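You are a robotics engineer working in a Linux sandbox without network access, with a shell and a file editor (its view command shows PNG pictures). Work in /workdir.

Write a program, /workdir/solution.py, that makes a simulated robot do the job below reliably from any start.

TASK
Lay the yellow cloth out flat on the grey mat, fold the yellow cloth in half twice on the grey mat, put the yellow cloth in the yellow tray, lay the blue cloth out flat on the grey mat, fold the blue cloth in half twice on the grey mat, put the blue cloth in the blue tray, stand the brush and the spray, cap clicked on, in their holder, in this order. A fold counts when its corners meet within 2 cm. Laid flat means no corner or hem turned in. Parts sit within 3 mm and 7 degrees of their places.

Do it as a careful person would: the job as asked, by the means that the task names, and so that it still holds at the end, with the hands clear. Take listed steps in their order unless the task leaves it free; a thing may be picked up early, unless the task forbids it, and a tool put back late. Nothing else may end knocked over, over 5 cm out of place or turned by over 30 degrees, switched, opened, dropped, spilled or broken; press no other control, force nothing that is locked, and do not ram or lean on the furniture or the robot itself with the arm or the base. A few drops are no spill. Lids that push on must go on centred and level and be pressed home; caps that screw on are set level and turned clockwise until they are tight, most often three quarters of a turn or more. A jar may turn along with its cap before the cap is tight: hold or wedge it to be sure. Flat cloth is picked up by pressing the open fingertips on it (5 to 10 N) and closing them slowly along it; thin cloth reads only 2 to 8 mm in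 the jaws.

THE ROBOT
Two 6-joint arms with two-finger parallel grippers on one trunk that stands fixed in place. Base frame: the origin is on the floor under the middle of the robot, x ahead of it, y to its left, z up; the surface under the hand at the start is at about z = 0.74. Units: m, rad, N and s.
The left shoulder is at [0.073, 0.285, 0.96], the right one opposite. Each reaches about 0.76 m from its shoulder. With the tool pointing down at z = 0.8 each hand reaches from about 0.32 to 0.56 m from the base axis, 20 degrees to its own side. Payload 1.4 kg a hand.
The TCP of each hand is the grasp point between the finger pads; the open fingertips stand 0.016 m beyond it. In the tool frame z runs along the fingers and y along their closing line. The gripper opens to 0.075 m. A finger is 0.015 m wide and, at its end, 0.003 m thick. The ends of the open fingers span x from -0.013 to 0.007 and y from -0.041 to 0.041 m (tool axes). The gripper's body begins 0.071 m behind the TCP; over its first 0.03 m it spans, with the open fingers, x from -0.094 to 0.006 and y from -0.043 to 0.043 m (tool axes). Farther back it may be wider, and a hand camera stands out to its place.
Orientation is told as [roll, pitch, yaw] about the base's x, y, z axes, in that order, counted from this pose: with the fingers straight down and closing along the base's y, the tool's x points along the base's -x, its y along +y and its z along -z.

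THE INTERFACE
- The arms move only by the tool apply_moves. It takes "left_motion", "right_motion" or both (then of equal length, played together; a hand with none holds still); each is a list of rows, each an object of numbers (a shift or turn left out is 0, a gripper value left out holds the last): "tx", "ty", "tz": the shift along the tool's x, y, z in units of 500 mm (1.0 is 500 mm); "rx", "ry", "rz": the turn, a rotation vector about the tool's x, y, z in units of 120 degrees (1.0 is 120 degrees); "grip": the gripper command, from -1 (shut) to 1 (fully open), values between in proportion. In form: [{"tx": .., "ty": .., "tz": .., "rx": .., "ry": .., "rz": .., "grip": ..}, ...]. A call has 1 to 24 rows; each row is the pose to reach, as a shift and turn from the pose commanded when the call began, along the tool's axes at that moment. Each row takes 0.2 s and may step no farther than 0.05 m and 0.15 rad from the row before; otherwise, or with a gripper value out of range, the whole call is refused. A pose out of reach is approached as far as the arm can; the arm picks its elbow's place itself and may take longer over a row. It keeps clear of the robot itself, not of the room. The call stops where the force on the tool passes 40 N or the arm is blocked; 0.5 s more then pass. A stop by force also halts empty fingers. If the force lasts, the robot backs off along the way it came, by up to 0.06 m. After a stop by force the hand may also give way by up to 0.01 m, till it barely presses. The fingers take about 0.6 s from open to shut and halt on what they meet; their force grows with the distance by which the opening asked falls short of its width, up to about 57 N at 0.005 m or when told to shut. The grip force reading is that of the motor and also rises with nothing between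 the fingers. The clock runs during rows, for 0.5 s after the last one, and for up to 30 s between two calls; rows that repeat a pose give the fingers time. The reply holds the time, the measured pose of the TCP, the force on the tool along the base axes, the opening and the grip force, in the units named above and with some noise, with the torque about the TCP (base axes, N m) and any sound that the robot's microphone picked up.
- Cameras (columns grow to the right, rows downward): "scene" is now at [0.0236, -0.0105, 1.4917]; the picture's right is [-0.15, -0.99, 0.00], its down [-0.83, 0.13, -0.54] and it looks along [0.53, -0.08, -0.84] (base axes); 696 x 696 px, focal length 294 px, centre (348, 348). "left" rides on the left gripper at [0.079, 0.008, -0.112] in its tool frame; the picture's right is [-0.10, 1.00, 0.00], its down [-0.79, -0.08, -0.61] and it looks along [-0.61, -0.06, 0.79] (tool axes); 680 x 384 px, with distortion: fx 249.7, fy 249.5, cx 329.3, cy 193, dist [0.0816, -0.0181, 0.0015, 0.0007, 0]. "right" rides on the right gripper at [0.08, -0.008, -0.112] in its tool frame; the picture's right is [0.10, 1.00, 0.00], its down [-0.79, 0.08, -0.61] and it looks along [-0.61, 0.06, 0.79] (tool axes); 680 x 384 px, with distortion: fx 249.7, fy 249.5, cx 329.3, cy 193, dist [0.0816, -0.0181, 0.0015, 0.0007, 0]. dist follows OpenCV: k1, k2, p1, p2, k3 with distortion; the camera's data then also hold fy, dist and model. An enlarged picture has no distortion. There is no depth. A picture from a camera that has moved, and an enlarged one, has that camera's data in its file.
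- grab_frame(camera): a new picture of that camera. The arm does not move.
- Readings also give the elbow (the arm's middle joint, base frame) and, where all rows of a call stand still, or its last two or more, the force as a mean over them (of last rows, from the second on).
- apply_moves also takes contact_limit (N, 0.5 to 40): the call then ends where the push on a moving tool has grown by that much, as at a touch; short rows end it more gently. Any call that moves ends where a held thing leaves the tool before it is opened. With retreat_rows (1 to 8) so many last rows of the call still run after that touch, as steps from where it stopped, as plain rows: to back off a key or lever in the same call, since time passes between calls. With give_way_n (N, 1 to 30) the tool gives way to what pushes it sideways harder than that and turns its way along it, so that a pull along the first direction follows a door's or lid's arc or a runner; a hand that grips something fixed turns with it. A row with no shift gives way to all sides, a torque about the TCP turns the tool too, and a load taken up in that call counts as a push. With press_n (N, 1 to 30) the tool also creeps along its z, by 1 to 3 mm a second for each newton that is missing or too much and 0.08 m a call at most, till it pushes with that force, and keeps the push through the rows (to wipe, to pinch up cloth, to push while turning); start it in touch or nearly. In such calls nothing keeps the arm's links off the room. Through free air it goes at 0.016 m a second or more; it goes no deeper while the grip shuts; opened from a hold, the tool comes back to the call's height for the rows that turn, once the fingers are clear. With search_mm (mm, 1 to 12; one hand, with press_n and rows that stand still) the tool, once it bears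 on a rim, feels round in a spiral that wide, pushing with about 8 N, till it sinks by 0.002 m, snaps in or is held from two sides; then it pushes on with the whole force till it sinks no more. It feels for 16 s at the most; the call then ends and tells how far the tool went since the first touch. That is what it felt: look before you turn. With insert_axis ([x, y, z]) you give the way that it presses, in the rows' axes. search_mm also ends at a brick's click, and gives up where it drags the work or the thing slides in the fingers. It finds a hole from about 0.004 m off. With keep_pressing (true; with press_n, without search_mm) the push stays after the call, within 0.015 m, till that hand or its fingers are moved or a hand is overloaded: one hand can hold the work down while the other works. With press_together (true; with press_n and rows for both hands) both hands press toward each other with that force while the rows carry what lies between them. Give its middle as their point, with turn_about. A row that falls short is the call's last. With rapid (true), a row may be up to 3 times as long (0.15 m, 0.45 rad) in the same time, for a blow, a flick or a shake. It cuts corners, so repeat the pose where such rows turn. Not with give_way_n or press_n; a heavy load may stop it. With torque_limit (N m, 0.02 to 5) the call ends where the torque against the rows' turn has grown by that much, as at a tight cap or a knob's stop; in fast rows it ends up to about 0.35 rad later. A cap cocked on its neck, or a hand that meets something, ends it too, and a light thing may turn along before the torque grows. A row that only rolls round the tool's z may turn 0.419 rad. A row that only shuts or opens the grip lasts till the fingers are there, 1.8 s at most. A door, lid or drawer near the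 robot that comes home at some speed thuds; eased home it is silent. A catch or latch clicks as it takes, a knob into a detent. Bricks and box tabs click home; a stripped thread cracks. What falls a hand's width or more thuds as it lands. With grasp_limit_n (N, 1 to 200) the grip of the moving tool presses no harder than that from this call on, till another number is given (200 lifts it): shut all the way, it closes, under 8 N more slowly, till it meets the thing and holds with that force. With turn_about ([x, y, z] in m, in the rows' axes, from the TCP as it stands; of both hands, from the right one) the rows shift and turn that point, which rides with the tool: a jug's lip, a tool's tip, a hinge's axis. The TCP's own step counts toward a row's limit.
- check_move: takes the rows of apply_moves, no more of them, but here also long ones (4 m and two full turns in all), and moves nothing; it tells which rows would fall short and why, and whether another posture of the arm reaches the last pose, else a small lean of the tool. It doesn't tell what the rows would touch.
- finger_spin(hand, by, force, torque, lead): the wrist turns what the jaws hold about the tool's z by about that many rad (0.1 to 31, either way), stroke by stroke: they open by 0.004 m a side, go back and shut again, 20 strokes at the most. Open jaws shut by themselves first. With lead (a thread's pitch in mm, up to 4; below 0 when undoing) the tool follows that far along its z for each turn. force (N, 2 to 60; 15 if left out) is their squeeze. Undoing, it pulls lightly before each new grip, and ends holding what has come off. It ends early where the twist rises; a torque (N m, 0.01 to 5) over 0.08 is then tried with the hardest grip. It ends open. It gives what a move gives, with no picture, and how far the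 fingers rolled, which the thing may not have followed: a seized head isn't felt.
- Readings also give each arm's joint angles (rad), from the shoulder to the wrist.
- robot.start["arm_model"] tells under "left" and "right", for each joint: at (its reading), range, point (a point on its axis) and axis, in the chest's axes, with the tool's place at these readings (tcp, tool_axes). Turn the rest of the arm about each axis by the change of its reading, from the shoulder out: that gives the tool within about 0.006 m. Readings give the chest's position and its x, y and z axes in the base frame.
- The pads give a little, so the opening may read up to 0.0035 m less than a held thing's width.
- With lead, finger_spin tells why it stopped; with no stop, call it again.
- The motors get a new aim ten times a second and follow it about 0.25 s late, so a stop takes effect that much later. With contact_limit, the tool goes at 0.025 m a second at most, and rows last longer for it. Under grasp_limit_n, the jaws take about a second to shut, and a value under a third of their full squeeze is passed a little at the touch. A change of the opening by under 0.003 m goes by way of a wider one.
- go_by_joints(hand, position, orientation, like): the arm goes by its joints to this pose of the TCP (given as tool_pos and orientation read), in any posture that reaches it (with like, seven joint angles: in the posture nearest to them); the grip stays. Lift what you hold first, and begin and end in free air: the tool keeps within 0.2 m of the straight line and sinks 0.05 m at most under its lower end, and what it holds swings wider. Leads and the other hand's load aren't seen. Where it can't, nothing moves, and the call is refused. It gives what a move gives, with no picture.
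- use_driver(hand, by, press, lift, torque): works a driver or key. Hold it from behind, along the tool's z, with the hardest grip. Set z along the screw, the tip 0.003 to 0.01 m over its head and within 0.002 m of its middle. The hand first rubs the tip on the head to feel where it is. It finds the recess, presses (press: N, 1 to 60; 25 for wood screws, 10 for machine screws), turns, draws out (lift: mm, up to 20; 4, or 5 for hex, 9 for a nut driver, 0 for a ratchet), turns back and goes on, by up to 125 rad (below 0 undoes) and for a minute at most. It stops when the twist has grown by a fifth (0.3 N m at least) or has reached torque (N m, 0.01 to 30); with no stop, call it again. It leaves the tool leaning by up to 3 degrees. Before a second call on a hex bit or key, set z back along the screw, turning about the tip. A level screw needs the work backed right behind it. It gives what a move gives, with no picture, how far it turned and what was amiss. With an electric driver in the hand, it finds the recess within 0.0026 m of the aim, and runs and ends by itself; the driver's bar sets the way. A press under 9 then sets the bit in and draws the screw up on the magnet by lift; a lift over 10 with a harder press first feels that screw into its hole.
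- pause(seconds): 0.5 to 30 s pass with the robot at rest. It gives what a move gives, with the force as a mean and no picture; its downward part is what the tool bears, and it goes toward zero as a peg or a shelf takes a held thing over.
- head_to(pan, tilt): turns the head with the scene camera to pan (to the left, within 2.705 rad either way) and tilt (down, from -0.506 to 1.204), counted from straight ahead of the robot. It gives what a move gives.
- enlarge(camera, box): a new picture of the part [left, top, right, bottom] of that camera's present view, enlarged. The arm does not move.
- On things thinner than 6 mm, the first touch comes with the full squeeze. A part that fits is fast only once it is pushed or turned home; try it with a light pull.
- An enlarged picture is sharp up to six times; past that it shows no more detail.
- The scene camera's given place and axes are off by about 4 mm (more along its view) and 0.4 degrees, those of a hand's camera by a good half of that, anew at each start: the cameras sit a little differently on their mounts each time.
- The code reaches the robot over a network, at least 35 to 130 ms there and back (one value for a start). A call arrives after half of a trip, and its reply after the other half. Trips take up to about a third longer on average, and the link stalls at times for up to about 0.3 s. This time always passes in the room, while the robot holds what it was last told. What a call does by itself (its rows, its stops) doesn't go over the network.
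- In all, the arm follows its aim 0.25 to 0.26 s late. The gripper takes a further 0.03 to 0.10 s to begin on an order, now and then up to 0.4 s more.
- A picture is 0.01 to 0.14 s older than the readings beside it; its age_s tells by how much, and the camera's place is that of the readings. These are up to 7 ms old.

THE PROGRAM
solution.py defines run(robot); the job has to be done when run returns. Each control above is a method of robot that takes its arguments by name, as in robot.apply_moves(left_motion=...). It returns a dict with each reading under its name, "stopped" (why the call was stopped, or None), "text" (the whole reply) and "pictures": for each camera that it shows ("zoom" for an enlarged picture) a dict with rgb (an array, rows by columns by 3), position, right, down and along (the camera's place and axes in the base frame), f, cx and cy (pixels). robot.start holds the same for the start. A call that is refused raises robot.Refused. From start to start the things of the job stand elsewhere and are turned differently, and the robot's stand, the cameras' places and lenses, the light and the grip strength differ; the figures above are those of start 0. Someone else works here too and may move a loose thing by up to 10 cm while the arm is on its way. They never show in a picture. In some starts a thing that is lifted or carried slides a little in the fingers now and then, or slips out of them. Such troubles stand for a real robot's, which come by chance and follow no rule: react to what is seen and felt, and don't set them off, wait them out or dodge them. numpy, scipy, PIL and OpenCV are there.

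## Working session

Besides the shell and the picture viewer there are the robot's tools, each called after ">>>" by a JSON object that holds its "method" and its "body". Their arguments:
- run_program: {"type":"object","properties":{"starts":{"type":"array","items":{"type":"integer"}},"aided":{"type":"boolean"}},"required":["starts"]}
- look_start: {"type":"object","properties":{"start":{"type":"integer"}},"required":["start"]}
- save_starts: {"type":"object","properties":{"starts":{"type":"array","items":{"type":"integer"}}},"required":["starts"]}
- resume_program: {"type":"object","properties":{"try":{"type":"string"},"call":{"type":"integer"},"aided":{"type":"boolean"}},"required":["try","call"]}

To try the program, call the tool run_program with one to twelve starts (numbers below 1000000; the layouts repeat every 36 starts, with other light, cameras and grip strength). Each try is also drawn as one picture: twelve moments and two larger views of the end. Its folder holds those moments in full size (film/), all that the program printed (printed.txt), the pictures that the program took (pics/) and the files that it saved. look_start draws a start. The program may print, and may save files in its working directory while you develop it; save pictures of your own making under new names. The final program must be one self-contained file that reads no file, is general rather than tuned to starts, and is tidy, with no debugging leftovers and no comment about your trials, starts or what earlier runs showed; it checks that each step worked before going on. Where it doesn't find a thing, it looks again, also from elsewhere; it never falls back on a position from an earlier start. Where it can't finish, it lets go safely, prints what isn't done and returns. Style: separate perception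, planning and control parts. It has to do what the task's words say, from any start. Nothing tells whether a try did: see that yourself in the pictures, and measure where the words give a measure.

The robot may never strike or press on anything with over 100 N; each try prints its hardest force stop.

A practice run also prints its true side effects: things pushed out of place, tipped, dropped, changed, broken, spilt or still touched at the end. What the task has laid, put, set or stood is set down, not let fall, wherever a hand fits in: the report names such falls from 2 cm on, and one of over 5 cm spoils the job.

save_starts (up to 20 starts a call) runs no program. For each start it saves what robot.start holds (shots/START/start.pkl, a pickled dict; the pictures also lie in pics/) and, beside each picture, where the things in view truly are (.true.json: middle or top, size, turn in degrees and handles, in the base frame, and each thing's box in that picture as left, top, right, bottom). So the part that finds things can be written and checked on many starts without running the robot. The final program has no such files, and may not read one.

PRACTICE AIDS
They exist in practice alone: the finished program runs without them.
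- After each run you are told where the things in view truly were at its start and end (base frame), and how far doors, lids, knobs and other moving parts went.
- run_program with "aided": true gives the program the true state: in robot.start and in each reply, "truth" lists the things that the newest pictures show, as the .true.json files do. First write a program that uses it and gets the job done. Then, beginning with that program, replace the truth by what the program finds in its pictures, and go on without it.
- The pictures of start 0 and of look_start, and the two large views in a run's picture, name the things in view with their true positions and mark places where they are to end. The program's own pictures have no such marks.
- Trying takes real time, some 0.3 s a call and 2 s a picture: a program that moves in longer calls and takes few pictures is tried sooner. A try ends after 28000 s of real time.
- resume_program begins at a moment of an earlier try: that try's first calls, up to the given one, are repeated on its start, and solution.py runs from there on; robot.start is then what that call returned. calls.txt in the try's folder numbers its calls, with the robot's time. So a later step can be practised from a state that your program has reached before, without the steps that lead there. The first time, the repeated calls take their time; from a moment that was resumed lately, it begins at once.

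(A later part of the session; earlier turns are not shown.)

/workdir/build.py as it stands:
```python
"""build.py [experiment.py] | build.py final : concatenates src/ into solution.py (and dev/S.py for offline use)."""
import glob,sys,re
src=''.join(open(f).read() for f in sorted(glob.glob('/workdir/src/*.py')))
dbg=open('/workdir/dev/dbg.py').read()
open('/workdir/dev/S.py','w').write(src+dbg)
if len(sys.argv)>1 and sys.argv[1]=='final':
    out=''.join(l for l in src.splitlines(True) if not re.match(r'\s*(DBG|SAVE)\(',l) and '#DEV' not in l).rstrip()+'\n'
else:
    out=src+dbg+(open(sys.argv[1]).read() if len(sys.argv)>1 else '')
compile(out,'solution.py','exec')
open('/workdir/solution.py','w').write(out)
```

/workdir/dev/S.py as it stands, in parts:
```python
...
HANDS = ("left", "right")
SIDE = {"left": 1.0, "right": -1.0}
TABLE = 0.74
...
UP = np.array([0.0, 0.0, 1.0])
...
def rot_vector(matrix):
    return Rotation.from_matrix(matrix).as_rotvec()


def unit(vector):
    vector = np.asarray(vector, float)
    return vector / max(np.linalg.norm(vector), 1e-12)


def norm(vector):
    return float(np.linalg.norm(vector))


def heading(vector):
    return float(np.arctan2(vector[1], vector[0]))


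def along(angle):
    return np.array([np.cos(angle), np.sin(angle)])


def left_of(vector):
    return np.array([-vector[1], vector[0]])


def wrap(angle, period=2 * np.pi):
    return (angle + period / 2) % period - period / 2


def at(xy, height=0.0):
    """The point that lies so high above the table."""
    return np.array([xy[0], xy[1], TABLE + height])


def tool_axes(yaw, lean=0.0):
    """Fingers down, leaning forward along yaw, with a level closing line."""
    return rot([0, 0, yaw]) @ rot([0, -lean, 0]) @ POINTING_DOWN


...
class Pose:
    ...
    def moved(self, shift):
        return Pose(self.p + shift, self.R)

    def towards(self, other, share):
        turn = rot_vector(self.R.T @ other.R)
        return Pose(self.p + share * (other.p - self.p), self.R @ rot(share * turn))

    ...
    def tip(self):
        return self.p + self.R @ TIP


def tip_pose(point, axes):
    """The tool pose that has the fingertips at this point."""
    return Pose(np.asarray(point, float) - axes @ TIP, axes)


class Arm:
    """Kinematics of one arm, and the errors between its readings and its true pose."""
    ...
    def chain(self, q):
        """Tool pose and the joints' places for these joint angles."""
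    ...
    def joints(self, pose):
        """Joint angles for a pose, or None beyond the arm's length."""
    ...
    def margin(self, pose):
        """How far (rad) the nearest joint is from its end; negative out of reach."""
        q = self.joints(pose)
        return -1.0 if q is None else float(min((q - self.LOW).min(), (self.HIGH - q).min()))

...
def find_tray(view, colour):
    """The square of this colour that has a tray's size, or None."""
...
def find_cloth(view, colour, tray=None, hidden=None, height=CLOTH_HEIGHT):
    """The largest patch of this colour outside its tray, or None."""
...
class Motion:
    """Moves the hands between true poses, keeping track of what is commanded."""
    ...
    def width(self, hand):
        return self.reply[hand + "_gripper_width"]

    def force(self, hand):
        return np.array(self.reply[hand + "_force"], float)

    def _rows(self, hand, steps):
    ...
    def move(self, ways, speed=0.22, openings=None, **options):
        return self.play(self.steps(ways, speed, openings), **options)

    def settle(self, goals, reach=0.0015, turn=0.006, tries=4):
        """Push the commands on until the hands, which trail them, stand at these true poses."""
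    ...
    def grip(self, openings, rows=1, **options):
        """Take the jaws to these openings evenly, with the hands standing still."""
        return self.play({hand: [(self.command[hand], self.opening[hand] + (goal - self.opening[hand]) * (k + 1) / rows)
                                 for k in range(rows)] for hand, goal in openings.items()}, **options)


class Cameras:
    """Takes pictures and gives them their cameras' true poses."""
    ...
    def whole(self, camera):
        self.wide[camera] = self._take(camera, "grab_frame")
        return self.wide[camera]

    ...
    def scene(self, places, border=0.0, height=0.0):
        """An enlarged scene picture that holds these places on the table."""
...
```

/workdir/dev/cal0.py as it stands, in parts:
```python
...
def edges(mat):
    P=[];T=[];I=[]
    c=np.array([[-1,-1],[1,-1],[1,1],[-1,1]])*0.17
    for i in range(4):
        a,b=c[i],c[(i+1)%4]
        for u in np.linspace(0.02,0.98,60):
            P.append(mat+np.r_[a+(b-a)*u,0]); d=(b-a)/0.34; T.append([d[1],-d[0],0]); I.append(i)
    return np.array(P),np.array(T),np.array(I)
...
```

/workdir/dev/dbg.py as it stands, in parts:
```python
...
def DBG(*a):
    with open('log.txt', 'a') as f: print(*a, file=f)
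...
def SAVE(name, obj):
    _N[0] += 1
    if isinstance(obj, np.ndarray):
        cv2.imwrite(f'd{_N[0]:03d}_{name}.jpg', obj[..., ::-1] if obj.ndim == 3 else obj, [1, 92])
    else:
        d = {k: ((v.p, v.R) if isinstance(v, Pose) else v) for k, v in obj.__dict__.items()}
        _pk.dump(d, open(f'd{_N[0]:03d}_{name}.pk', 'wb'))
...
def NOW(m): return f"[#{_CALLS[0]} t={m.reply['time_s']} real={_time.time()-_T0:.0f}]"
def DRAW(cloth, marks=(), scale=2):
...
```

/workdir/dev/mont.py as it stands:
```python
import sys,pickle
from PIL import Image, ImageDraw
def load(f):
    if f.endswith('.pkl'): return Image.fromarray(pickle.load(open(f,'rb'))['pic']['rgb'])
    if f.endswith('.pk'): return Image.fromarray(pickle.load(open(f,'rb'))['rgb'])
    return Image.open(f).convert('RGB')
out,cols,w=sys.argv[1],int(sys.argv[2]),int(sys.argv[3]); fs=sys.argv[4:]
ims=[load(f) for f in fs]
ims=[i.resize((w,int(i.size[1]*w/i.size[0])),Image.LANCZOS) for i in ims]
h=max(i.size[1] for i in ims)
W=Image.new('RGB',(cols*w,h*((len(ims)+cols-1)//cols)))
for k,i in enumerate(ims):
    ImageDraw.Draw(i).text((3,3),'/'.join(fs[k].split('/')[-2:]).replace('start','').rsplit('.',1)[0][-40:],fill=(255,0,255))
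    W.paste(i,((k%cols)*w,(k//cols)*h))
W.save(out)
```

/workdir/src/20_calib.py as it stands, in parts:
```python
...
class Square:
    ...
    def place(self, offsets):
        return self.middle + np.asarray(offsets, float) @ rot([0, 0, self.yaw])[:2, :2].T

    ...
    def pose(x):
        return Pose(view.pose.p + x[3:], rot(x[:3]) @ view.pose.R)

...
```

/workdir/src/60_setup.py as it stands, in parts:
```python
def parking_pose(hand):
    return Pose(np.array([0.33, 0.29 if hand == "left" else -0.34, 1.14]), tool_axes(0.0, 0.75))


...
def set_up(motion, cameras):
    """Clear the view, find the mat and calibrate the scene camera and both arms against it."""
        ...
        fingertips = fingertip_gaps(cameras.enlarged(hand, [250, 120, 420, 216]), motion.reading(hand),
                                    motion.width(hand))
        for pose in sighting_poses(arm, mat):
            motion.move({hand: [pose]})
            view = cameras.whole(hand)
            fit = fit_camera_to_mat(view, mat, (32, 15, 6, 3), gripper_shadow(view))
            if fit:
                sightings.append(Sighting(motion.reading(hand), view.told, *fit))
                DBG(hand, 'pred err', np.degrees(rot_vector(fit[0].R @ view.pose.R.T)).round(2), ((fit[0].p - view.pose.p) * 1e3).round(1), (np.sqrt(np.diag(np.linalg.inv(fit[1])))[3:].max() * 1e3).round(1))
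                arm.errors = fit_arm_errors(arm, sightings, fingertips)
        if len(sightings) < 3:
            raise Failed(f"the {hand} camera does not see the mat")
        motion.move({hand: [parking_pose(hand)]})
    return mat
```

```bash
cd /workdir && cat > dev/xlib.py <<'E'
def fpose(place, height, yaw, lean):
    return tip_pose(at(place, height + 0.005 * abs(np.sin(lean))), tool_axes(yaw, lean))
def least_lean(arm, place, heights, yaw, start=0.0, most=0.95, margin=0.12):
    for lean in np.arange(start, most, 0.05):
        if all(arm.margin(fpose(place, h, yaw, lean)) > margin for h in heights): return lean
    return None
def grasp_for(m, h, place, closing, start=0.0, prefer=0.0):
    o = []
    for yaw in (wrap(closing - np.pi / 2), wrap(closing + np.pi / 2)):
        lean = least_lean(m.arms[h], place, (0, 0.05), yaw, start, 0.72)
        if lean is not None: o.append((abs(wrap(yaw - prefer)), yaw, lean))
    return min(o)[1:] if o else None
def tipz(m, h):
    p = m.pose(h); return round(((p.tip[2] - TABLE) - 0.005 * abs(p.R[2, 0])) * 1e3, 1)
def state(m, hs):
    return ' | '.join(f"{h[0]} tip={m.pose(h).tip[:2].round(4)} z={tipz(m,h)} tilt={np.degrees(m.pose(h).R[2,1]):.1f} w={m.width(h)*1e3:.1f} F={m.force(h).round(1)}" for h in hs) + ' ' + NOW(m)
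def pinch(m, P, opening=0.04, press=6, rows=10, hover=None):
    """P: hand -> (place, yaw, lean)"""
    m.move({h: [fpose(p, 0.05, y, l)] for h, (p, y, l) in P.items()}, openings=dict.fromkeys(P, opening))
    if hover: hover()
    goals = {h: fpose(p, 0.005, y, l) for h, (p, y, l) in P.items()}
    m.move({h: [g] for h, g in goals.items()}, speed=0.12); m.settle(goals)
    DBG(' settled', state(m, P))
    for k in range(4):
        cut = m.grip(dict.fromkeys(P, opening), rows=3, press_n=press); DBG(' pressed', cut, state(m, P))
        if all(tipz(m, h) < 2.5 for h in P): break
    cut = m.grip(dict.fromkeys(P, 0.0), rows=rows, press_n=press); DBG(' closed', cut, state(m, P))
    if any(m.width(h) > 0.009 for h in P):
        m.grip(dict.fromkeys(P, 0.0), rows=2); DBG(' closed again', state(m, P))
def park(m, hs=HANDS):
    m.move({h: [m.pose(h).moved(UP * 0.06), parking_pose(h)] for h in hs})
def look(m, c, mat, colour, tray, name):
    v = c.scene(mat.middle, 0.22); cl = find_cloth(v, colour, tray); SAVE(name, v); SAVE(name, DRAW(cl))
    DBG(name, 'area', round(cl.area * 1e4), [(k.place.round(3).tolist(), round(k.quality, 2), round(np.degrees(k.angle)), (k.lengths * 1e3).round().tolist()) for k in cl.corners])
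    return cl
def snap(c, name, hands=HANDS):
    for h in hands: SAVE(name + '_' + h, c.whole(h).rgb)
def pair_poses(m, middle, height, gap, yaws, start=0.0, turn=0.0):
    out = {}
    for h in HANDS:
        p = np.asarray(middle) + SIDE[h] * gap / 2 * along(np.pi / 2 + turn)
        lean = least_lean(m.arms[h], p, (height,), yaws[h] + turn, start, 1.2)
        out[h] = fpose(p, height, yaws[h] + turn, lean if lean is not None else 0.8)
    return out
def ways(lst): return {h: [d[h] for d in lst] for h in lst[0]}
E
cat > dev/e2.py <<'E'
def run(robot):
    m=Motion(robot); c=Cameras(m); mat=set_up(m,c); DBG(mat,NOW(m))
    v=c.scene(mat.place([[-0.24,0.08],[0.25,0.47]])); tray=find_tray(v,'yellow'); cl=find_cloth(v,'yellow',tray)
    A,B=sorted(sorted(cl.corners,key=lambda k:-k.quality)[:2],key=lambda k:k.place[0])
    P={}; hem={'right':A.edges[1],'left':B.edges[0]}
    for h,k in (('right',A),('left',B)):
        other=unit(k.edges.sum(0)-hem[h])
        p=k.place+0.026*hem[h]+0.010*other
        nominal=heading(hem[h])+SIDE[h]*np.pi/2
        g=grasp_for(m,h,p,heading(hem[h]),prefer=nominal); P[h]=(p,*g); DBG(h,P[h],'nominal',wrap(nominal))
    SAVE('heap',DRAW(cl,[p[0] for p in P.values()]))
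    pinch(m,P,hover=lambda:snap(c,'hover'))
    snap(c,'pinched')
    m.move({h:[m.pose(h).moved(UP*0.05)] for h in HANDS},speed=0.12); DBG('lifted',state(m,HANDS))
    Y=dict.fromkeys(HANDS,0.0)
    x0=mat.middle[0]-0.15; y0=mat.middle[1]
    m.move(ways([pair_poses(m,[x0,y0],0.28,0.17,Y,0.2)]),speed=0.15); DBG('hang',state(m,HANDS))
    SAVE('hang',c.scene([x0,y0],0.17,0.3).rgb)
    for gap in (0.18,0.19,0.20,0.21,0.22):
        m.move(ways([pair_poses(m,[x0,y0],0.28,gap,Y,0.2)]),speed=0.05); DBG(gap,round(norm(m.pose('left').tip-m.pose('right').tip),4),state(m,HANDS))
        SAVE(f'gap{gap}',c.scene([x0,y0],0.17,0.3).rgb)
    snap(c,'taut')
    path=[pair_poses(m,[x0+dx,y0],z,0.21,Y,0.2) for dx,z in ((0,0.25),(0.04,0.2),(0.14,0.10),(0.23,0.03),(0.26,0.006))]
    m.move(ways(path),speed=0.12); DBG('laid',state(m,HANDS)); snap(c,'laid')
    m.grip(dict.fromkeys(HANDS,0.045),rows=4); m.move({h:[m.pose(h).moved(UP*0.04)] for h in HANDS},speed=0.1); snap(c,'released')
    park(m); cl=look(m,c,mat,'yellow',tray,'flat')
    # classic fold by the near corners
    good=sorted(cl.corners,key=lambda k:k.place[0])[:2]
    L,R=sorted(good,key=lambda k:-k.place[1]); e=unit(L.place-R.place); f=-left_of(e)
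    P={h:(k.place-SIDE[h]*0.026*e+0.010*f,heading(f),0.2) for h,k in (('left',L),('right',R))}
    pinch(m,P); side=norm(L.place-R.place); DBG('side',side)
    mid=(L.place+R.place)/2; gap=side-0.052+0.01
    path=[pair_poses(m,mid+f*s*side,z*side,gap,Y,0.2,heading(f)) for s,z in ((0.06,0.1),(0.25,0.33),(0.5,0.42),(0.75,0.33),(0.93,0.12),(0.97,0.04))]
    m.move(ways(path),speed=0.12); DBG('folded',state(m,HANDS)); snap(c,'folded')
    m.grip(dict.fromkeys(HANDS,0.045),rows=4); m.move({h:[m.pose(h).moved(UP*0.04)] for h in HANDS},speed=0.1); snap(c,'released')
    park(m); cl=look(m,c,mat,'yellow',tray,'fold1')
E
python3 - <<'E'
s=open('/workdir/build.py').read()
s=s.replace("out=src+dbg+(open(sys.argv[1]).read() if len(sys.argv)>1 else '')","out=src+dbg+''.join(open(f).read() for f in sys.argv[1:])")
open('/workdir/build.py','w').write(s)
s=open('/workdir/src/60_setup.py').read()
s=''.join(l for l in s.splitlines(True) if 'pred err' not in l)
s=s.replace('''        if len(sightings) < 3:''','''        DBG(hand, len(sightings), 'sightings, last err', fit and np.degrees(rot_vector(fit[0].R @ view.pose.R.T)).round(2), fit and ((fit[0].p - view.pose.p) * 1e3).round(1), bool(fingertips))
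        if len(sightings) < 3:''')
open('/workdir/src/60_setup.py','w').write(s)
E
python3 build.py dev/xlib.py dev/e2.py
```

```text
(no output)
```

>>> {"method": "run_program", "body": {"starts": [14,32,6]}}

```text
start 14: the program ran to its end; ended at 91 s after 90 calls; force stops 0; side effects: none; picture: runs/011_start14/film.png
truly, at the start (base frame, m): yellow cloth middle [0.393, 0.193, 0.755]; grey mat top [0.483, -0.04, 0.74], turned -90.0 degrees; yellow tray top [0.623, 0.232, 0.744], turned -90.0 degrees; blue cloth middle [0.402, -0.343, 0.759]; blue tray top [0.623, -0.312, 0.744], turned -90.0 degrees; screen spray middle [0.317, -0.538, 0.786], turned 133.0 degrees; dust brush middle [0.368, -0.482, 0.787], turned 178.0 degrees; spray cap middle [0.322, -0.45, 0.754], turned 148.0 degrees; parcel box right front ear middle [0.347, -0.751, 0.741], turned to -0.0 degrees (shut 90.0, open 0.0); parcel box inner wall middle [0.468, -0.698, 0.741], turned to -0.0 degrees (shut 90.0, open 0.0); mended phone middle [0.518, -0.615, 0.748], turned -174.0 degrees; parcel box wall top middle [0.468, -0.725, 0.741], turned to -0.0 degrees (shut 90.0, open 0.0); parcel box right side middle [0.347, -0.843, 0.741], turned to 0.0 degrees (shut 90.0, open 0.0); parcel box front wall middle [0.468, -0.753, 0.741], turned to -0.0 degrees (shut 90.0, open 0.0)
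truly, at the end (base frame, m): yellow cloth middle [0.393, 0.193, 0.755]; grey mat top [0.483, -0.04, 0.74], turned -90.0 degrees; yellow tray top [0.623, 0.232, 0.744], turned -90.0 degrees; blue cloth middle [0.402, -0.343, 0.759]; blue tray top [0.623, -0.312, 0.744], turned -90.0 degrees; screen spray middle [0.317, -0.538, 0.786], turned 133.0 degrees; dust brush middle [0.368, -0.482, 0.787], turned 178.0 degrees; spray cap middle [0.322, -0.45, 0.754], turned 148.0 degrees
truly, parts that move: parcel box right front ear turns from 90 (shut) to 0 (open) degrees: -0 at the start, -0 to -0 on the way, -0 at the end; parcel box inner wall turns from 90 (shut) to 0 (open) degrees: -0 at the start, -0 to -0 on the way, -0 at the end; parcel box wall top turns from 90 (shut) to 0 (open) degrees: -0 at the start, -0 to -0 on the way, -0 at the end; parcel box right side turns from 90 (shut) to 0 (open) degrees: 0 at the start, 0 to 0 on the way, 0 at the end; parcel box front wall turns from 90 (shut) to 0 (open) degrees: -0 at the start, -0 to -0 on the way, -0 at the end

start 32: the program ran to its end; ended at 96 s after 90 calls; force stops 0; side effects: none; picture: runs/011_start32/film.png
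truly, at the start (base frame, m): yellow cloth middle [0.34, 0.223, 0.754]; grey mat top [0.433, 0.01, 0.74], turned -90.0 degrees; yellow tray top [0.573, 0.282, 0.744], turned -90.0 degrees; blue cloth middle [0.356, -0.299, 0.756]; blue tray top [0.573, -0.262, 0.744], turned -90.0 degrees; screen spray middle [0.278, -0.471, 0.786], turned -101.0 degrees; dust brush middle [0.353, -0.389, 0.787], turned -68.0 degrees; spray cap middle [0.279, -0.333, 0.754], turned -87.0 degrees; parcel box right front ear middle [0.297, -0.701, 0.741], turned to -0.0 degrees (shut 90.0, open 0.0); parcel box inner wall middle [0.418, -0.648, 0.741], turned to -0.0 degrees (shut 90.0, open 0.0); mended phone middle [0.468, -0.565, 0.748], turned -174.0 degrees; parcel box wall top middle [0.418, -0.675, 0.741], turned to -0.0 degrees (shut 90.0, open 0.0); parcel box front wall middle [0.418, -0.703, 0.741], turned to -0.0 degrees (shut 90.0, open 0.0); parcel box right side middle [0.297, -0.793, 0.741], turned to 0.0 degrees (shut 90.0, open 0.0); parcel box middle [0.418, -0.793, 0.741], turned -180.0 degrees; parcel box left front ear middle [0.539, -0.701, 0.741], turned to -0.0 degrees (shut 90.0, open 0.0)
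truly, at the end (base frame, m): yellow cloth middle [0.34, 0.223, 0.754]; grey mat top [0.433, 0.01, 0.74], turned -90.0 degrees; yellow tray top [0.573, 0.282, 0.744], turned -90.0 degrees; blue cloth middle [0.356, -0.299, 0.756]; blue tray top [0.573, -0.262, 0.744], turned -90.0 degrees; screen spray middle [0.278, -0.471, 0.786], turned -101.0 degrees; dust brush middle [0.353, -0.389, 0.787], turned -68.0 degrees; spray cap middle [0.279, -0.333, 0.754], turned -87.0 degrees
truly, parts that move: parcel box right front ear turns from 90 (shut) to 0 (open) degrees: -0 at the start, -0 to -0 on the way, -0 at the end; parcel box inner wall turns from 90 (shut) to 0 (open) degrees: -0 at the start, -0 to -0 on the way, -0 at the end; parcel box wall top turns from 90 (shut) to 0 (open) degrees: -0 at the start, -0 to -0 on the way, -0 at the end; parcel box front wall turns from 90 (shut) to 0 (open) degrees: -0 at the start, -0 to -0 on the way, -0 at the end; parcel box right side turns from 90 (shut) to 0 (open) degrees: 0 at the start, 0 to 0 on the way, 0 at the end; parcel box left front ear turns from 90 (shut) to 0 (open) degrees: -0 at the start, -0 to -0 on the way, -0 at the end

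start 6: the program ran to its end; ended at 94 s after 90 calls; force stops 0; side effects: none; picture: runs/011_start6/film.png
truly, at the start (base frame, m): yellow cloth middle [0.398, 0.229, 0.755]; grey mat top [0.483, 0.01, 0.74], turned -90.0 degrees; blue cloth middle [0.39, -0.273, 0.752]; blue tray top [0.623, -0.262, 0.744], turned -90.0 degrees; screen spray middle [0.327, -0.4, 0.786], turned -65.0 degrees; dust brush middle [0.405, -0.441, 0.787], turned -131.0 degrees; spray cap middle [0.411, -0.517, 0.754], turned -166.0 degrees; parcel box right front ear middle [0.347, -0.701, 0.741], turned to -0.0 degrees (shut 90.0, open 0.0); parcel box inner wall middle [0.468, -0.648, 0.741], turned to -0.0 degrees (shut 90.0, open 0.0); parcel box wall top middle [0.468, -0.675, 0.741], turned to -0.0 degrees (shut 90.0, open 0.0); mended phone middle [0.518, -0.565, 0.748], turned -174.0 degrees; parcel box right side middle [0.347, -0.793, 0.741], turned to 0.0 degrees (shut 90.0, open 0.0); parcel box front wall middle [0.468, -0.703, 0.741], turned to -0.0 degrees (shut 90.0, open 0.0); parcel box middle [0.468, -0.793, 0.741], turned -180.0 degrees
truly, at the end (base frame, m): yellow cloth middle [0.398, 0.229, 0.755]; grey mat top [0.483, 0.01, 0.74], turned -90.0 degrees; yellow tray top [0.623, 0.282, 0.744], turned -90.0 degrees; blue cloth middle [0.39, -0.273, 0.752]; blue tray top [0.623, -0.262, 0.744], turned -90.0 degrees; screen spray middle [0.327, -0.4, 0.786], turned -65.0 degrees; dust brush middle [0.405, -0.441, 0.787], turned -131.0 degrees; spray cap middle [0.411, -0.517, 0.754], turned -166.0 degrees
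truly, parts that move: parcel box right front ear turns from 90 (shut) to 0 (open) degrees: -0 at the start, -0 to -0 on the way, -0 at the end; parcel box inner wall turns from 90 (shut) to 0 (open) degrees: -0 at the start, -0 to -0 on the way, -0 at the end; parcel box wall top turns from 90 (shut) to 0 (open) degrees: -0 at the start, -0 to -0 on the way, -0 at the end; parcel box right side turns from 90 (shut) to 0 (open) degrees: 0 at the start, 0 to 0 on the way, 0 at the end; parcel box front wall turns from 90 (shut) to 0 (open) degrees: -0 at the start, -0 to -0 on the way, -0 at the end
```

```bash
cd /workdir && cat runs/011_start14/log.txt && cut -c1-220 runs/011_start32/log.txt | grep -v '^0\.' | head -12; python3 dev/mont.py /tmp/m.png 4 480 runs/011_start14/d00[1-6]*.jpg runs/011_start14/d01[12]*.jpg
```

```text
left 7 sightings, last err [-0.03 -0.19  0.15] [-1.  -0.7 -1.2] True
right 7 sightings, last err [ 0.17 -0.36 -0.08] [-1.5  0.3 -0.5] True
Square(middle=array([ 0.478 , -0.0394]), yaw=0.0) [#36 t=41.5 real=78]
right (array([0.3355, 0.1172]), -0.7881432874866761, np.float64(0.0)) nominal -0.7881432874866761
left (array([0.4591, 0.1283]), -1.7886950725358606, np.float64(0.0)) nominal -1.7886950725358606
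   ! 38 apply_moves left hand out of reach, approached as far as the arm can row 12 (row 12: the arm would meet the other arm; short by 0.01 m and 0.052 rad) []
   ! 41 apply_moves stopped in row 1 (left hand): the arm was blocked (arm near the other arm); the commanded pose is now the measured one []
   ! 42 apply_moves left hand out of reach, approached as far as the arm can row 1 (row 1: the arm would meet the other arm; short by 0.032 m and 0.087 rad) []
 settled r tip=[0.3363 0.0294] z=111.4 tilt=2.9 w=40.2 F=[-4.1 -3.8 -0.3] | l tip=[0.4368 0.1536] z=108.3 tilt=5.7 w=40.1 F=[-5.3  3.5  0.3] [#42 t=46.6 real=90]
 pressed None r tip=[0.3398 0.0327] z=106.2 tilt=3.7 w=40.2 F=[-1.4 -0.7  1.4] | l tip=[0.4392 0.1524] z=102.1 tilt=5.7 w=40.1 F=[-1.4  1.5  1.6] [#43 t=47.7 real=92]
 pressed None r tip=[0.3405 0.0328] z=97.9 tilt=3.7 w=40.2 F=[ 0.3 -0.2  1.3] | l tip=[0.4414 0.151 ] z=94.2 tilt=6.0 w=40.1 F=[-1.5  1.3  2.4] [#44 t=48.9 real=93]
 pressed None r tip=[0.3418 0.0329] z=89.1 tilt=3.8 w=40.2 F=[-0.6  0.8  0.5] | l tip=[0.4429 0.1503] z=86.1 tilt=6.0 w=40.1 F=[-0.2  0.5  2.1] [#45 t=50.0 real=94]
 pressed None r tip=[0.3418 0.0325] z=80.2 tilt=3.7 w=40.2 F=[-0.2 -0.2  2.1] | l tip=[0.4433 0.1494] z=76.5 tilt=6.0 w=40.1 F=[0.9 1.1 1.1] [#46 t=51.2 real=95]
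 closed None r tip=[0.347 0.031] z=35.2 tilt=3.7 w=0.2 F=[-0.1  0.1  0.7] | l tip=[0.4479 0.145 ] z=33.1 tilt=6.5 w=0.0 F=[-0.1  0.7  1.5] [#47 t=54.8 real=98]
lifted l tip=[0.4436 0.1477] z=71.3 tilt=5.3 w=0.0 F=[-1.3  0.1 -3. ] | r tip=[0.3445 0.0271] z=71.8 tilt=2.4 w=0.2 F=[-0.7  1.8 -2.1] [#50 t=56.1 real=102]
hang l tip=[0.3292 0.0444] z=273.5 tilt=0.4 w=0.0 F=[ 1.6 -0.4 -0.7] | r tip=[ 0.3293 -0.1254] z=270.7 tilt=-0.6 w=0.2 F=[-1.1 -1.4 -2.9] [#51 t=58.9 real=105]
0.18 0.1754 l tip=[0.3297 0.0462] z=272.7 tilt=0.5 w=0.0 F=[ 3.5 -3.1  2.9] | r tip=[ 0.331  -0.1292] z=271.8 tilt=-0.7 w=0.2 F=[3.5 3.  2.8] [#53 t=59.8 real=108]
0.19 0.185 l tip=[0.3282 0.0505] z=272.6 tilt=0.6 w=0.0 F=[ 3.1 -4.7  1.8] | r tip=[ 0.3315 -0.1344] z=272.5 tilt=-0.7 w=0.2 F=[3.9 3.1 3.2] [#55 t=60.6 real=111]
0.2 0.1967 l tip=[0.3276 0.0563] z=272.3 tilt=0.6 w=0.0 F=[ 6.2 -5.6  4.6] | r tip=[ 0.3311 -0.1404] z=273.2 tilt=-0.8 w=0.2 F=[2.9 3.  2.5] [#57 t=61.5 real=113]
0.21 0.2067 l tip=[0.3281 0.0612] z=272.5 tilt=0.7 w=0.0 F=[ 2.7 -3.6  3.1] | r tip=[ 0.3296 -0.1456] z=272.3 tilt=-0.9 w=0.2 F=[1.2 3.1 1.9] [#59 t=62.3 real=116]
0.22 0.2194 l tip=[0.3287 0.069 ] z=276.9 tilt=0.4 w=0.0 F=[-3.4  2.8 -3.1] | r tip=[ 0.3302 -0.1504] z=273.3 tilt=-0.8 w=0.2 F=[3.  2.4 3. ] [#61 t=63.2 real=118]
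laid l tip=[0.5844 0.06  ] z=2.1 tilt=-0.2 w=0.0 F=[ 9.3 -4.6 -0.1] | r tip=[ 0.5889 -0.1421] z=4.3 tilt=0.1 w=0.2 F=[-1.1  1.1 -0.5] [#65 t=67.6 real=126]
   ! 72 apply_moves right hand out of reach, approached as far as the arm can row 1 (row 1: the arm can't take that pose from this posture; short by 0.027 m and 0.0 rad) []
flat area 137 [([0.324, 0.092], 0.82, 89, [71.0, 47.0]), ([0.355, 0.126], 0.0, 167, [44.0, 10.0]), ([0.482, 0.113], 0.8, 95, [65.0, 64.0])]
   ! 74 apply_moves right hand out of reach, approached as far as the arm can row 4 (row 4: the arm would meet the other arm; short by 0.04 m and 0.087 rad) []
   ! 75 apply_moves right hand out of reach, approached as far as the arm can row 1 (row 1: the arm would meet the other arm; short by 0.006 m and 0.017 rad) []
   ! 76 apply_moves right hand out of reach, approached as far as the arm can row 1 (row 1: the arm would meet the other arm; short by 0.029 m and 0.052 rad) []
 settled l tip=[0.4262 0.0961] z=24.8 tilt=0.9 w=40.0 F=[ 5.5 -5.3 -1.7] | r tip=[ 0.4817 -0.0345] z=28.7 tilt=0.7 w=40.1 F=[-4.1 -3.2 -0.4] [#76 t=75.3 real=142]
 pressed None l tip=[0.429  0.0944] z=23.5 tilt=0.8 w=40.0 F=[-0.7  0.3  1.4] | r tip=[ 0.4851 -0.0329] z=30.2 tilt=1.2 w=40.1 F=[-4.6 -3.2  1.1] [#77 t=76.4 real=144]
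 pressed None l tip=[0.4299 0.0941] z=15.3 tilt=0.9 w=40.0 F=[-2.9  1.7  1.9] | r tip=[ 0.4882 -0.0325] z=23.6 tilt=1.6 w=40.1 F=[-10.4  -6.6   0.9] [#78 t=77.6 real=146]
 pressed None l tip=[0.4301 0.0938] z=5.7 tilt=0.9 w=40.0 F=[-3.   1.3  1.9] | r tip=[ 0.4897 -0.0322] z=15.2 tilt=1.5 w=40.1 F=[-3.6 -3.2  0.3] [#79 t=78.8 real=147]
 pressed None l tip=[0.4308 0.0936] z=0.1 tilt=0.9 w=40.0 F=[-5.9  3.   3.5] | r tip=[ 0.4918 -0.0316] z=7.0 tilt=1.6 w=40.1 F=[-9.7 -5.6  2.9] [#80 t=79.9 real=148]
 closed None l tip=[0.4345 0.089 ] z=-0.8 tilt=0.3 w=0.0 F=[-1.6 -0.3  9.1] | r tip=[ 0.4919 -0.0379] z=0.2 tilt=0.4 w=0.0 F=[-7.6 -3.4  7.7] [#81 t=83.1 real=151]
side 0.046363231105182534
   ! 82 apply_moves right hand out of reach, approached as far as the arm can row 2 (row 2: the arm would meet the other arm; short by 0.022 m and 0.052 rad) []
folded l tip=[0.4328 0.0873] z=-0.3 tilt=0.3 w=0.0 F=[ 3.8 -1.   6.4] | r tip=[ 0.4893 -0.0342] z=0.1 tilt=-0.0 w=0.0 F=[ 1.6 -2.2  8.9] [#82 t=84.2 real=153]
fold1 area 137 [([0.324, 0.092], 0.84, 89, [71.0, 47.0]), ([0.356, 0.126], 0.0, 173, [45.0, 8.0]), ([0.482, 0.113], 0.85, 94, [65.0, 65.0])]
left 7 sightings, last err [-0.15 -0.37  0.03] [-1.5 -0.4 -1.6] True
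right 7 sightings, last err [ 0.   -0.22  0.05] [-0.5  0.7 -0.7] True
Square(middle=array([0.429 , 0.0071]), yaw=0.0) [#36 t=44.3 real=83]
right (array([0.3137, 0.1394]), -0.5676454431843778, np.float64(0.0)) nominal -0.5676454431843778
left (array([0.4007, 0.1494]), -1.8846826237654355, np.float64(0.0)) nominal -1.8846826237654355
   ! 38 apply_moves left hand out of reach, approached as far as the arm can row 12 (row 12: the arm would meet the other arm; short by 0.005 m and 0.017 rad) []
   ! 41 apply_moves stopped in row 1 (left hand): the arm was blocked (arm near the other arm); the commanded pose is now the measured one []
   ! 42 apply_moves left hand out of reach, approached as far as the arm can row 1 (row 1: the arm would meet the other arm; short by 0.031 m and 0.087 rad) []
 settled r tip=[0.3179 0.0428] z=117.8 tilt=2.5 w=40.0 F=[-3.3 -4.8 -0.8] | l tip=[0.3856 0.1793] z=119.4 tilt=6.3 w=40.0 F=[-5.4  2.3 -0.3] [#42 t=49.7 real=94]
 pressed None r tip=[0.3206 0.0451] z=113.2 tilt=3.0 w=40.0 F=[-1.4 -2.6  1.9] | l tip=[0.3889 0.1765] z=115.7 tilt=6.9 w=40.0 F=[-0.4  0.4  1.6] [#43 t=50.9 real=96]
 pressed None r tip=[0.3217 0.0458] z=103.6 tilt=2.9 w=40.0 F=[0.6 0.  1.7] | l tip=[0.3895 0.1758] z=106.2 tilt=6.8 w=40.0 F=[0.7 1.  2.1] [#44 t=52.2 real=97]
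 pressed None r tip=[0.3226 0.0462] z=95.0 tilt=3.0 w=40.0 F=[-0.9 -1.1  0.7] | l tip=[0.3908 0.1754] z=97.9 tilt=6.8 w=40.0 F=[0.1 0.5 1.5] [#45 t=53.4 real=99]
```

View /tmp/m.png

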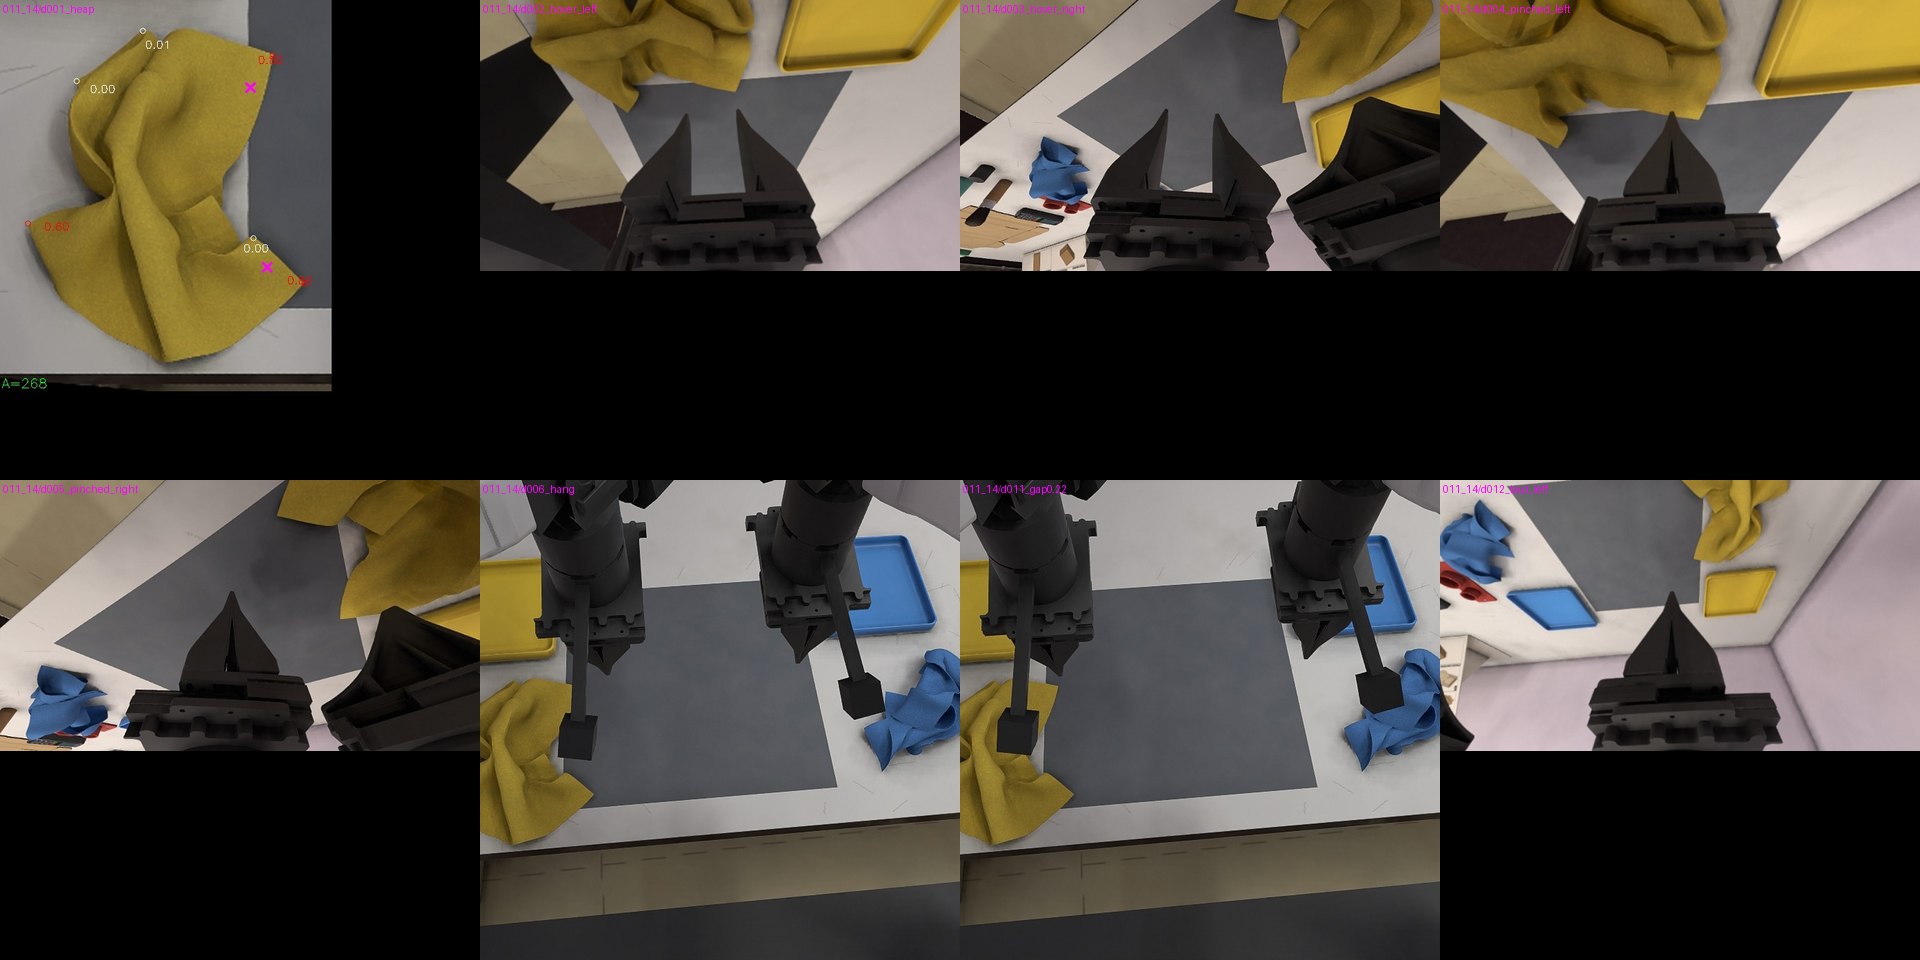

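```bash
cd /workdir && cat > dev/e3.py <<'E'
def run(robot):
    m=Motion(robot); m.move({h:[parking_pose(h)] for h in HANDS},openings=dict.fromkeys(HANDS,0.04))
    rng=np.random.default_rng(1); data=[]; t0=_time.time()
    while len(data)<700 and _time.time()-t0<420:
        mid=np.array([rng.uniform(0.3,0.58),rng.uniform(-0.1,0.25)]); z=rng.choice([0.01,0.01,rng.uniform(0,0.3)])
        d=along(np.pi/2+rng.uniform(-1.5,1.5)*rng.uniform(0.3,1))
        ax={h:(-SIDE[h]*rng.uniform(-1.0,2.0),rng.uniform(0,0.7)*rng.uniform(0.3,1)) for h in HANDS}
        dz=rng.choice([0,0,rng.uniform(0,0.2)]); hi=rng.choice(HANDS)
        steps={h:[(fpose(mid+SIDE[h]*d*g/2,z+dz*(h==hi),*ax[h]),0.04) for g in np.linspace(0.30,0.03,24)] for h in HANDS}
        if min(m.arms[h].margin(p) for h in HANDS for p,_ in steps[h])<0.05: continue
        r=robot.check_move(**{h+'_motion':m._rows(h,steps[h]) for h in HANDS})
        if len(data)<3: DBG(r['text'][:1500]); DBG(list(r))
        data.append(({h:[(p.p,p.R) for p,_ in steps[h]] for h in HANDS},r['text']))
    _pk.dump(data,open('meet.pk','wb')); DBG(len(data),_time.time()-t0)
E
python3 build.py dev/xlib.py dev/e3.py
```

```text
(no output)
```

>>> {"method": "run_program", "body": {"starts": [14]}}

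```text
start 14: the program ran to its end; ended at 60 s after 618 calls; force stops 0; side effects: none; picture: runs/012_start14/film.png
truly, at the start (base frame, m): yellow cloth middle [0.393, 0.193, 0.755]; grey mat top [0.483, -0.04, 0.74], turned -90.0 degrees; yellow tray top [0.623, 0.232, 0.744], turned -90.0 degrees; blue cloth middle [0.402, -0.343, 0.759]; blue tray top [0.623, -0.312, 0.744], turned -90.0 degrees; screen spray middle [0.317, -0.538, 0.786], turned 133.0 degrees; dust brush middle [0.368, -0.482, 0.787], turned 178.0 degrees; spray cap middle [0.322, -0.45, 0.754], turned 148.0 degrees; parcel box right front ear middle [0.347, -0.751, 0.741], turned to -0.0 degrees (shut 90.0, open 0.0); parcel box inner wall middle [0.468, -0.698, 0.741], turned to -0.0 degrees (shut 90.0, open 0.0); mended phone middle [0.518, -0.615, 0.748], turned -174.0 degrees; parcel box wall top middle [0.468, -0.725, 0.741], turned to -0.0 degrees (shut 90.0, open 0.0); parcel box right side middle [0.347, -0.843, 0.741], turned to 0.0 degrees (shut 90.0, open 0.0); parcel box front wall middle [0.468, -0.753, 0.741], turned to -0.0 degrees (shut 90.0, open 0.0)
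truly, at the end (base frame, m): yellow cloth middle [0.393, 0.193, 0.755]; grey mat top [0.483, -0.04, 0.74], turned -90.0 degrees; yellow tray top [0.623, 0.232, 0.744], turned -90.0 degrees; blue cloth middle [0.402, -0.343, 0.759]; blue tray top [0.623, -0.312, 0.744], turned -90.0 degrees; screen spray middle [0.317, -0.538, 0.786], turned 133.0 degrees; dust brush middle [0.368, -0.482, 0.787], turned 178.0 degrees; spray cap middle [0.322, -0.45, 0.754], turned 148.0 degrees
truly, parts that move: parcel box right front ear turns from 90 (shut) to 0 (open) degrees: -0 at the start, -0 to -0 on the way, -0 at the end; parcel box inner wall turns from 90 (shut) to 0 (open) degrees: -0 at the start, -0 to -0 on the way, -0 at the end; parcel box wall top turns from 90 (shut) to 0 (open) degrees: -0 at the start, -0 to -0 on the way, -0 at the end; parcel box right side turns from 90 (shut) to 0 (open) degrees: 0 at the start, 0 to 0 on the way, 0 at the end; parcel box front wall turns from 90 (shut) to 0 (open) degrees: -0 at the start, -0 to -0 on the way, -0 at the end
```

```bash
cd /workdir && cut -c1-700 runs/012_start14/log.txt
```

```text
left hand would fall short: row 21 (row 21: the arm would meet the other arm; short by 0.004 m and 0.0 rad; another posture of the arm reaches the last pose)
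['stopped', 'text', 'left hand would fall short', 'pictures']
every row is in reach
['stopped', 'text', 'every row is in reach', 'pictures']
left hand would fall short: row 15 (row 15: the arm would meet the other arm; short by 0.004 m and 0.0 rad; another posture of the arm reaches the last pose)
['stopped', 'text', 'left hand would fall short', 'pictures']
617 421.73396611213684
```

```bash
cd /workdir && cat > dev/meet.py <<'E'
import sys,re,pickle; sys.path.insert(0,'/workdir/dev')
from S import *
data=pickle.load(open('/workdir/runs/012_start14/meet.pk','rb'))
arms={h:Arm(h) for h in HANDS}
D=[];free=[];other=0
for st,t in data:
    r=re.search(r'row (\d+): the arm would meet the other arm; short by ([\d.]+) m',t)
    if r and int(r[1])>1:
        k=int(r[1])-1; f=np.clip(float(r[2])/0.0117,0,1)
        D.append({h:Pose(*st[h][k]).towards(Pose(*st[h][k-1]),f) for h in HANDS})
    elif 'every row' in t: free.append({h:Pose(*st[h][-1]) for h in HANDS})
    else: other+=1
print(len(D),len(free),other)
def pack(D): return {h:(np.array([d[h].p for d in D]),np.array([d[h].R for d in D]),np.array([arms[h].chain(arms[h].joints(d[h]))[1] for d in D])) for h in HANDS}
PD,PF=pack(D),pack(free)
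def balls(P,x,h):
    p,R,J=P[h]; s=SIDE[h]
    L=[];r=[]
    def seg(a,b,n,ra,rb=None):
        for t in np.linspace(0,1,n): L.append(np.array(a)*(1-t)+np.array(b)*t); r.append(ra*(1-t)+(ra if rb is None else rb)*t)
    for y in (-1,1):
        seg([0,0.024*y,0.01],[-0.025,0.03*y,-0.06],3,x[0],x[1])
        seg([x[2],x[3]*y,x[4]],[x[5],x[6]*y,x[4]],4,x[7])
    seg([x[2],0,x[4]],[x[5],0,x[4]],2,x[7])
    seg([-0.044,0,-0.11],[-0.044,0,x[8]],3,x[9],x[10])
    seg([x[11],0.008*s,-0.112],[0.0,0,-0.15],3,x[12],x[13])
    W=p[:,None]+np.einsum('nij,kj->nki',R,np.array(L))
    E=[J[:,2]*(1-t)+J[:,3]*t for t in (0,0.5)]+[J[:,2]*(1-t)+J[:,1]*t for t in (0.2,0.4,0.6)]
    return np.concatenate([W,np.stack(E,1)],1),np.r_[r,x[14],x[15],x[16],x[16],x[16]]
def gap(P,x):
    (a,ra),(b,rb)=balls(P,x,'left'),balls(P,x,'right')
    return (np.linalg.norm(a[:,:,None]-b[:,None],axis=-1)-ra[:,None]-rb).min((1,2))
x0=np.array([.008,.02,-.085,.035,-.085,-.005,.035,.02,-.17,.035,.035,.079,.02,.01,.04,.04,.04])
f=least_squares(lambda x:np.r_[gap(PD,x)/0.003,np.minimum(gap(PF,x),0)/0.003,(x-x0)/0.02],x0,loss='soft_l1')
g=gap(PD,f.x); print(f.x.round(4)); print(np.percentile(g,[0,1,5,25,50,75,95,99,100]).round(4)); print(np.percentile(gap(PF,f.x),[0,5,50]))
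E
python3 dev/meet.py
```

```text
207 317 93
[ 0.0037  0.005  -0.1367  0.0863 -0.0694  0.0095  0.1183  0.0083 -0.1648 -0.1295  0.005   0.1203  0.0065  0.0056  0.0066  0.0067  0.019 ]
[-0.0134 -0.0083 -0.0054  0.0003  0.0049  0.0098  0.0227  0.0347  0.0443]
[-0.0127 -0.0081  0.0005]
```

```bash
cd /workdir && cat >> dev/meet.py <<'E'
print(np.percentile(gap(PD,x0),[0,5,25,50,75,95,100]),np.percentile(gap(PF,x0),[0,5,25,50,75,95,100]))
import collections
print(collections.Counter(re.sub(r'[\d.]+','N',t)[:170] for _,t in data).most_common(12))
# against the parked other arm?
for h,o in (('left','right'),('right','left')):
    S_=[]
    for st,t in data:
        r=re.search(h+r' hand would fall short: row \d+[^(]*\(row (\d+): the arm would meet the other arm',t)
        if r and int(r[1])>1: S_.append({h:Pose(*st[h][int(r[1])-1]),o:parking_pose(o)})
    if S_: print(h,len(S_),np.percentile(gap(pack(S_),x0),[0,5,25,50,75,95,100]))
E
python3 dev/meet.py | tail -n +5
```

```text
[-0.0431 -0.0296 -0.0123  0.0011  0.0149  0.0371  0.0677] [-0.0748 -0.0653 -0.0518 -0.0432 -0.0386 -0.0278  0.0049]
[('every row is in reach', 317), ('left hand would fall short: row N (row N: the arm would meet the other arm; short by N m and N rad; another posture of the arm reaches the last pose)', 156), ("right hand would fall short: row N, N, N, N, N, N, N, N, N, N, N, N, N, N, N, N, N, N, N, N, N, N, N, N (row N: the arm would meet the robot's body; short by N m and N ra", 40), ('right hand would fall short: row N (row N: the arm would meet the other arm; short by N m and N rad; another posture of the arm reaches the last pose)', 27), ("left hand would fall short: row N, N, N, N, N, N, N, N, N, N, N, N, N, N, N, N, N, N, N, N, N, N, N, N (row N: the arm would meet the robot's body; short by N m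 and N rad", 27), ('left hand would fall short: row N (row N: the arm would meet the other arm; short by N m and N rad; another posture of the arm reaches the last pose)\nright hand would fal', 11), ('left hand would fall short: row N, N (row N: the arm would meet the other arm; short by N m and N rad; another posture of the arm reaches the last pose)\nright hand would ', 7), ("right hand would fall short: row N, N, N, N, N, N, N, N, N (row N: the arm would meet the robot's body; short by N m and N rad; another posture of the arm reaches the las", 2), ("left hand would fall short: row N (row N: the arm would meet the robot's body; short by N m and N rad; another posture of the arm reaches the last pose)", 2), ("left hand would fall short: row N, N, N, N, N, N, N, N, N, N, N, N, N, N, N (row N: the arm would meet the robot's body; short by N m and N rad; another posture of the ar", 2), ("left hand would fall short: row N, N (row N: the arm would meet the robot's body; short by N m and N rad; another posture of the arm reaches the last pose)", 2), ("left hand would fall short: row N, N, N, N, N (row N: the arm would meet the robot's body; short by N m and N rad; another posture of the arm reaches the last pose)", 2)]
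left 176 [0.2035 0.2675 0.3141 0.3582 0.4038 0.4823 0.5328]
right 39 [0.1624 0.2061 0.2481 0.3065 0.3521 0.3921 0.4279]
```

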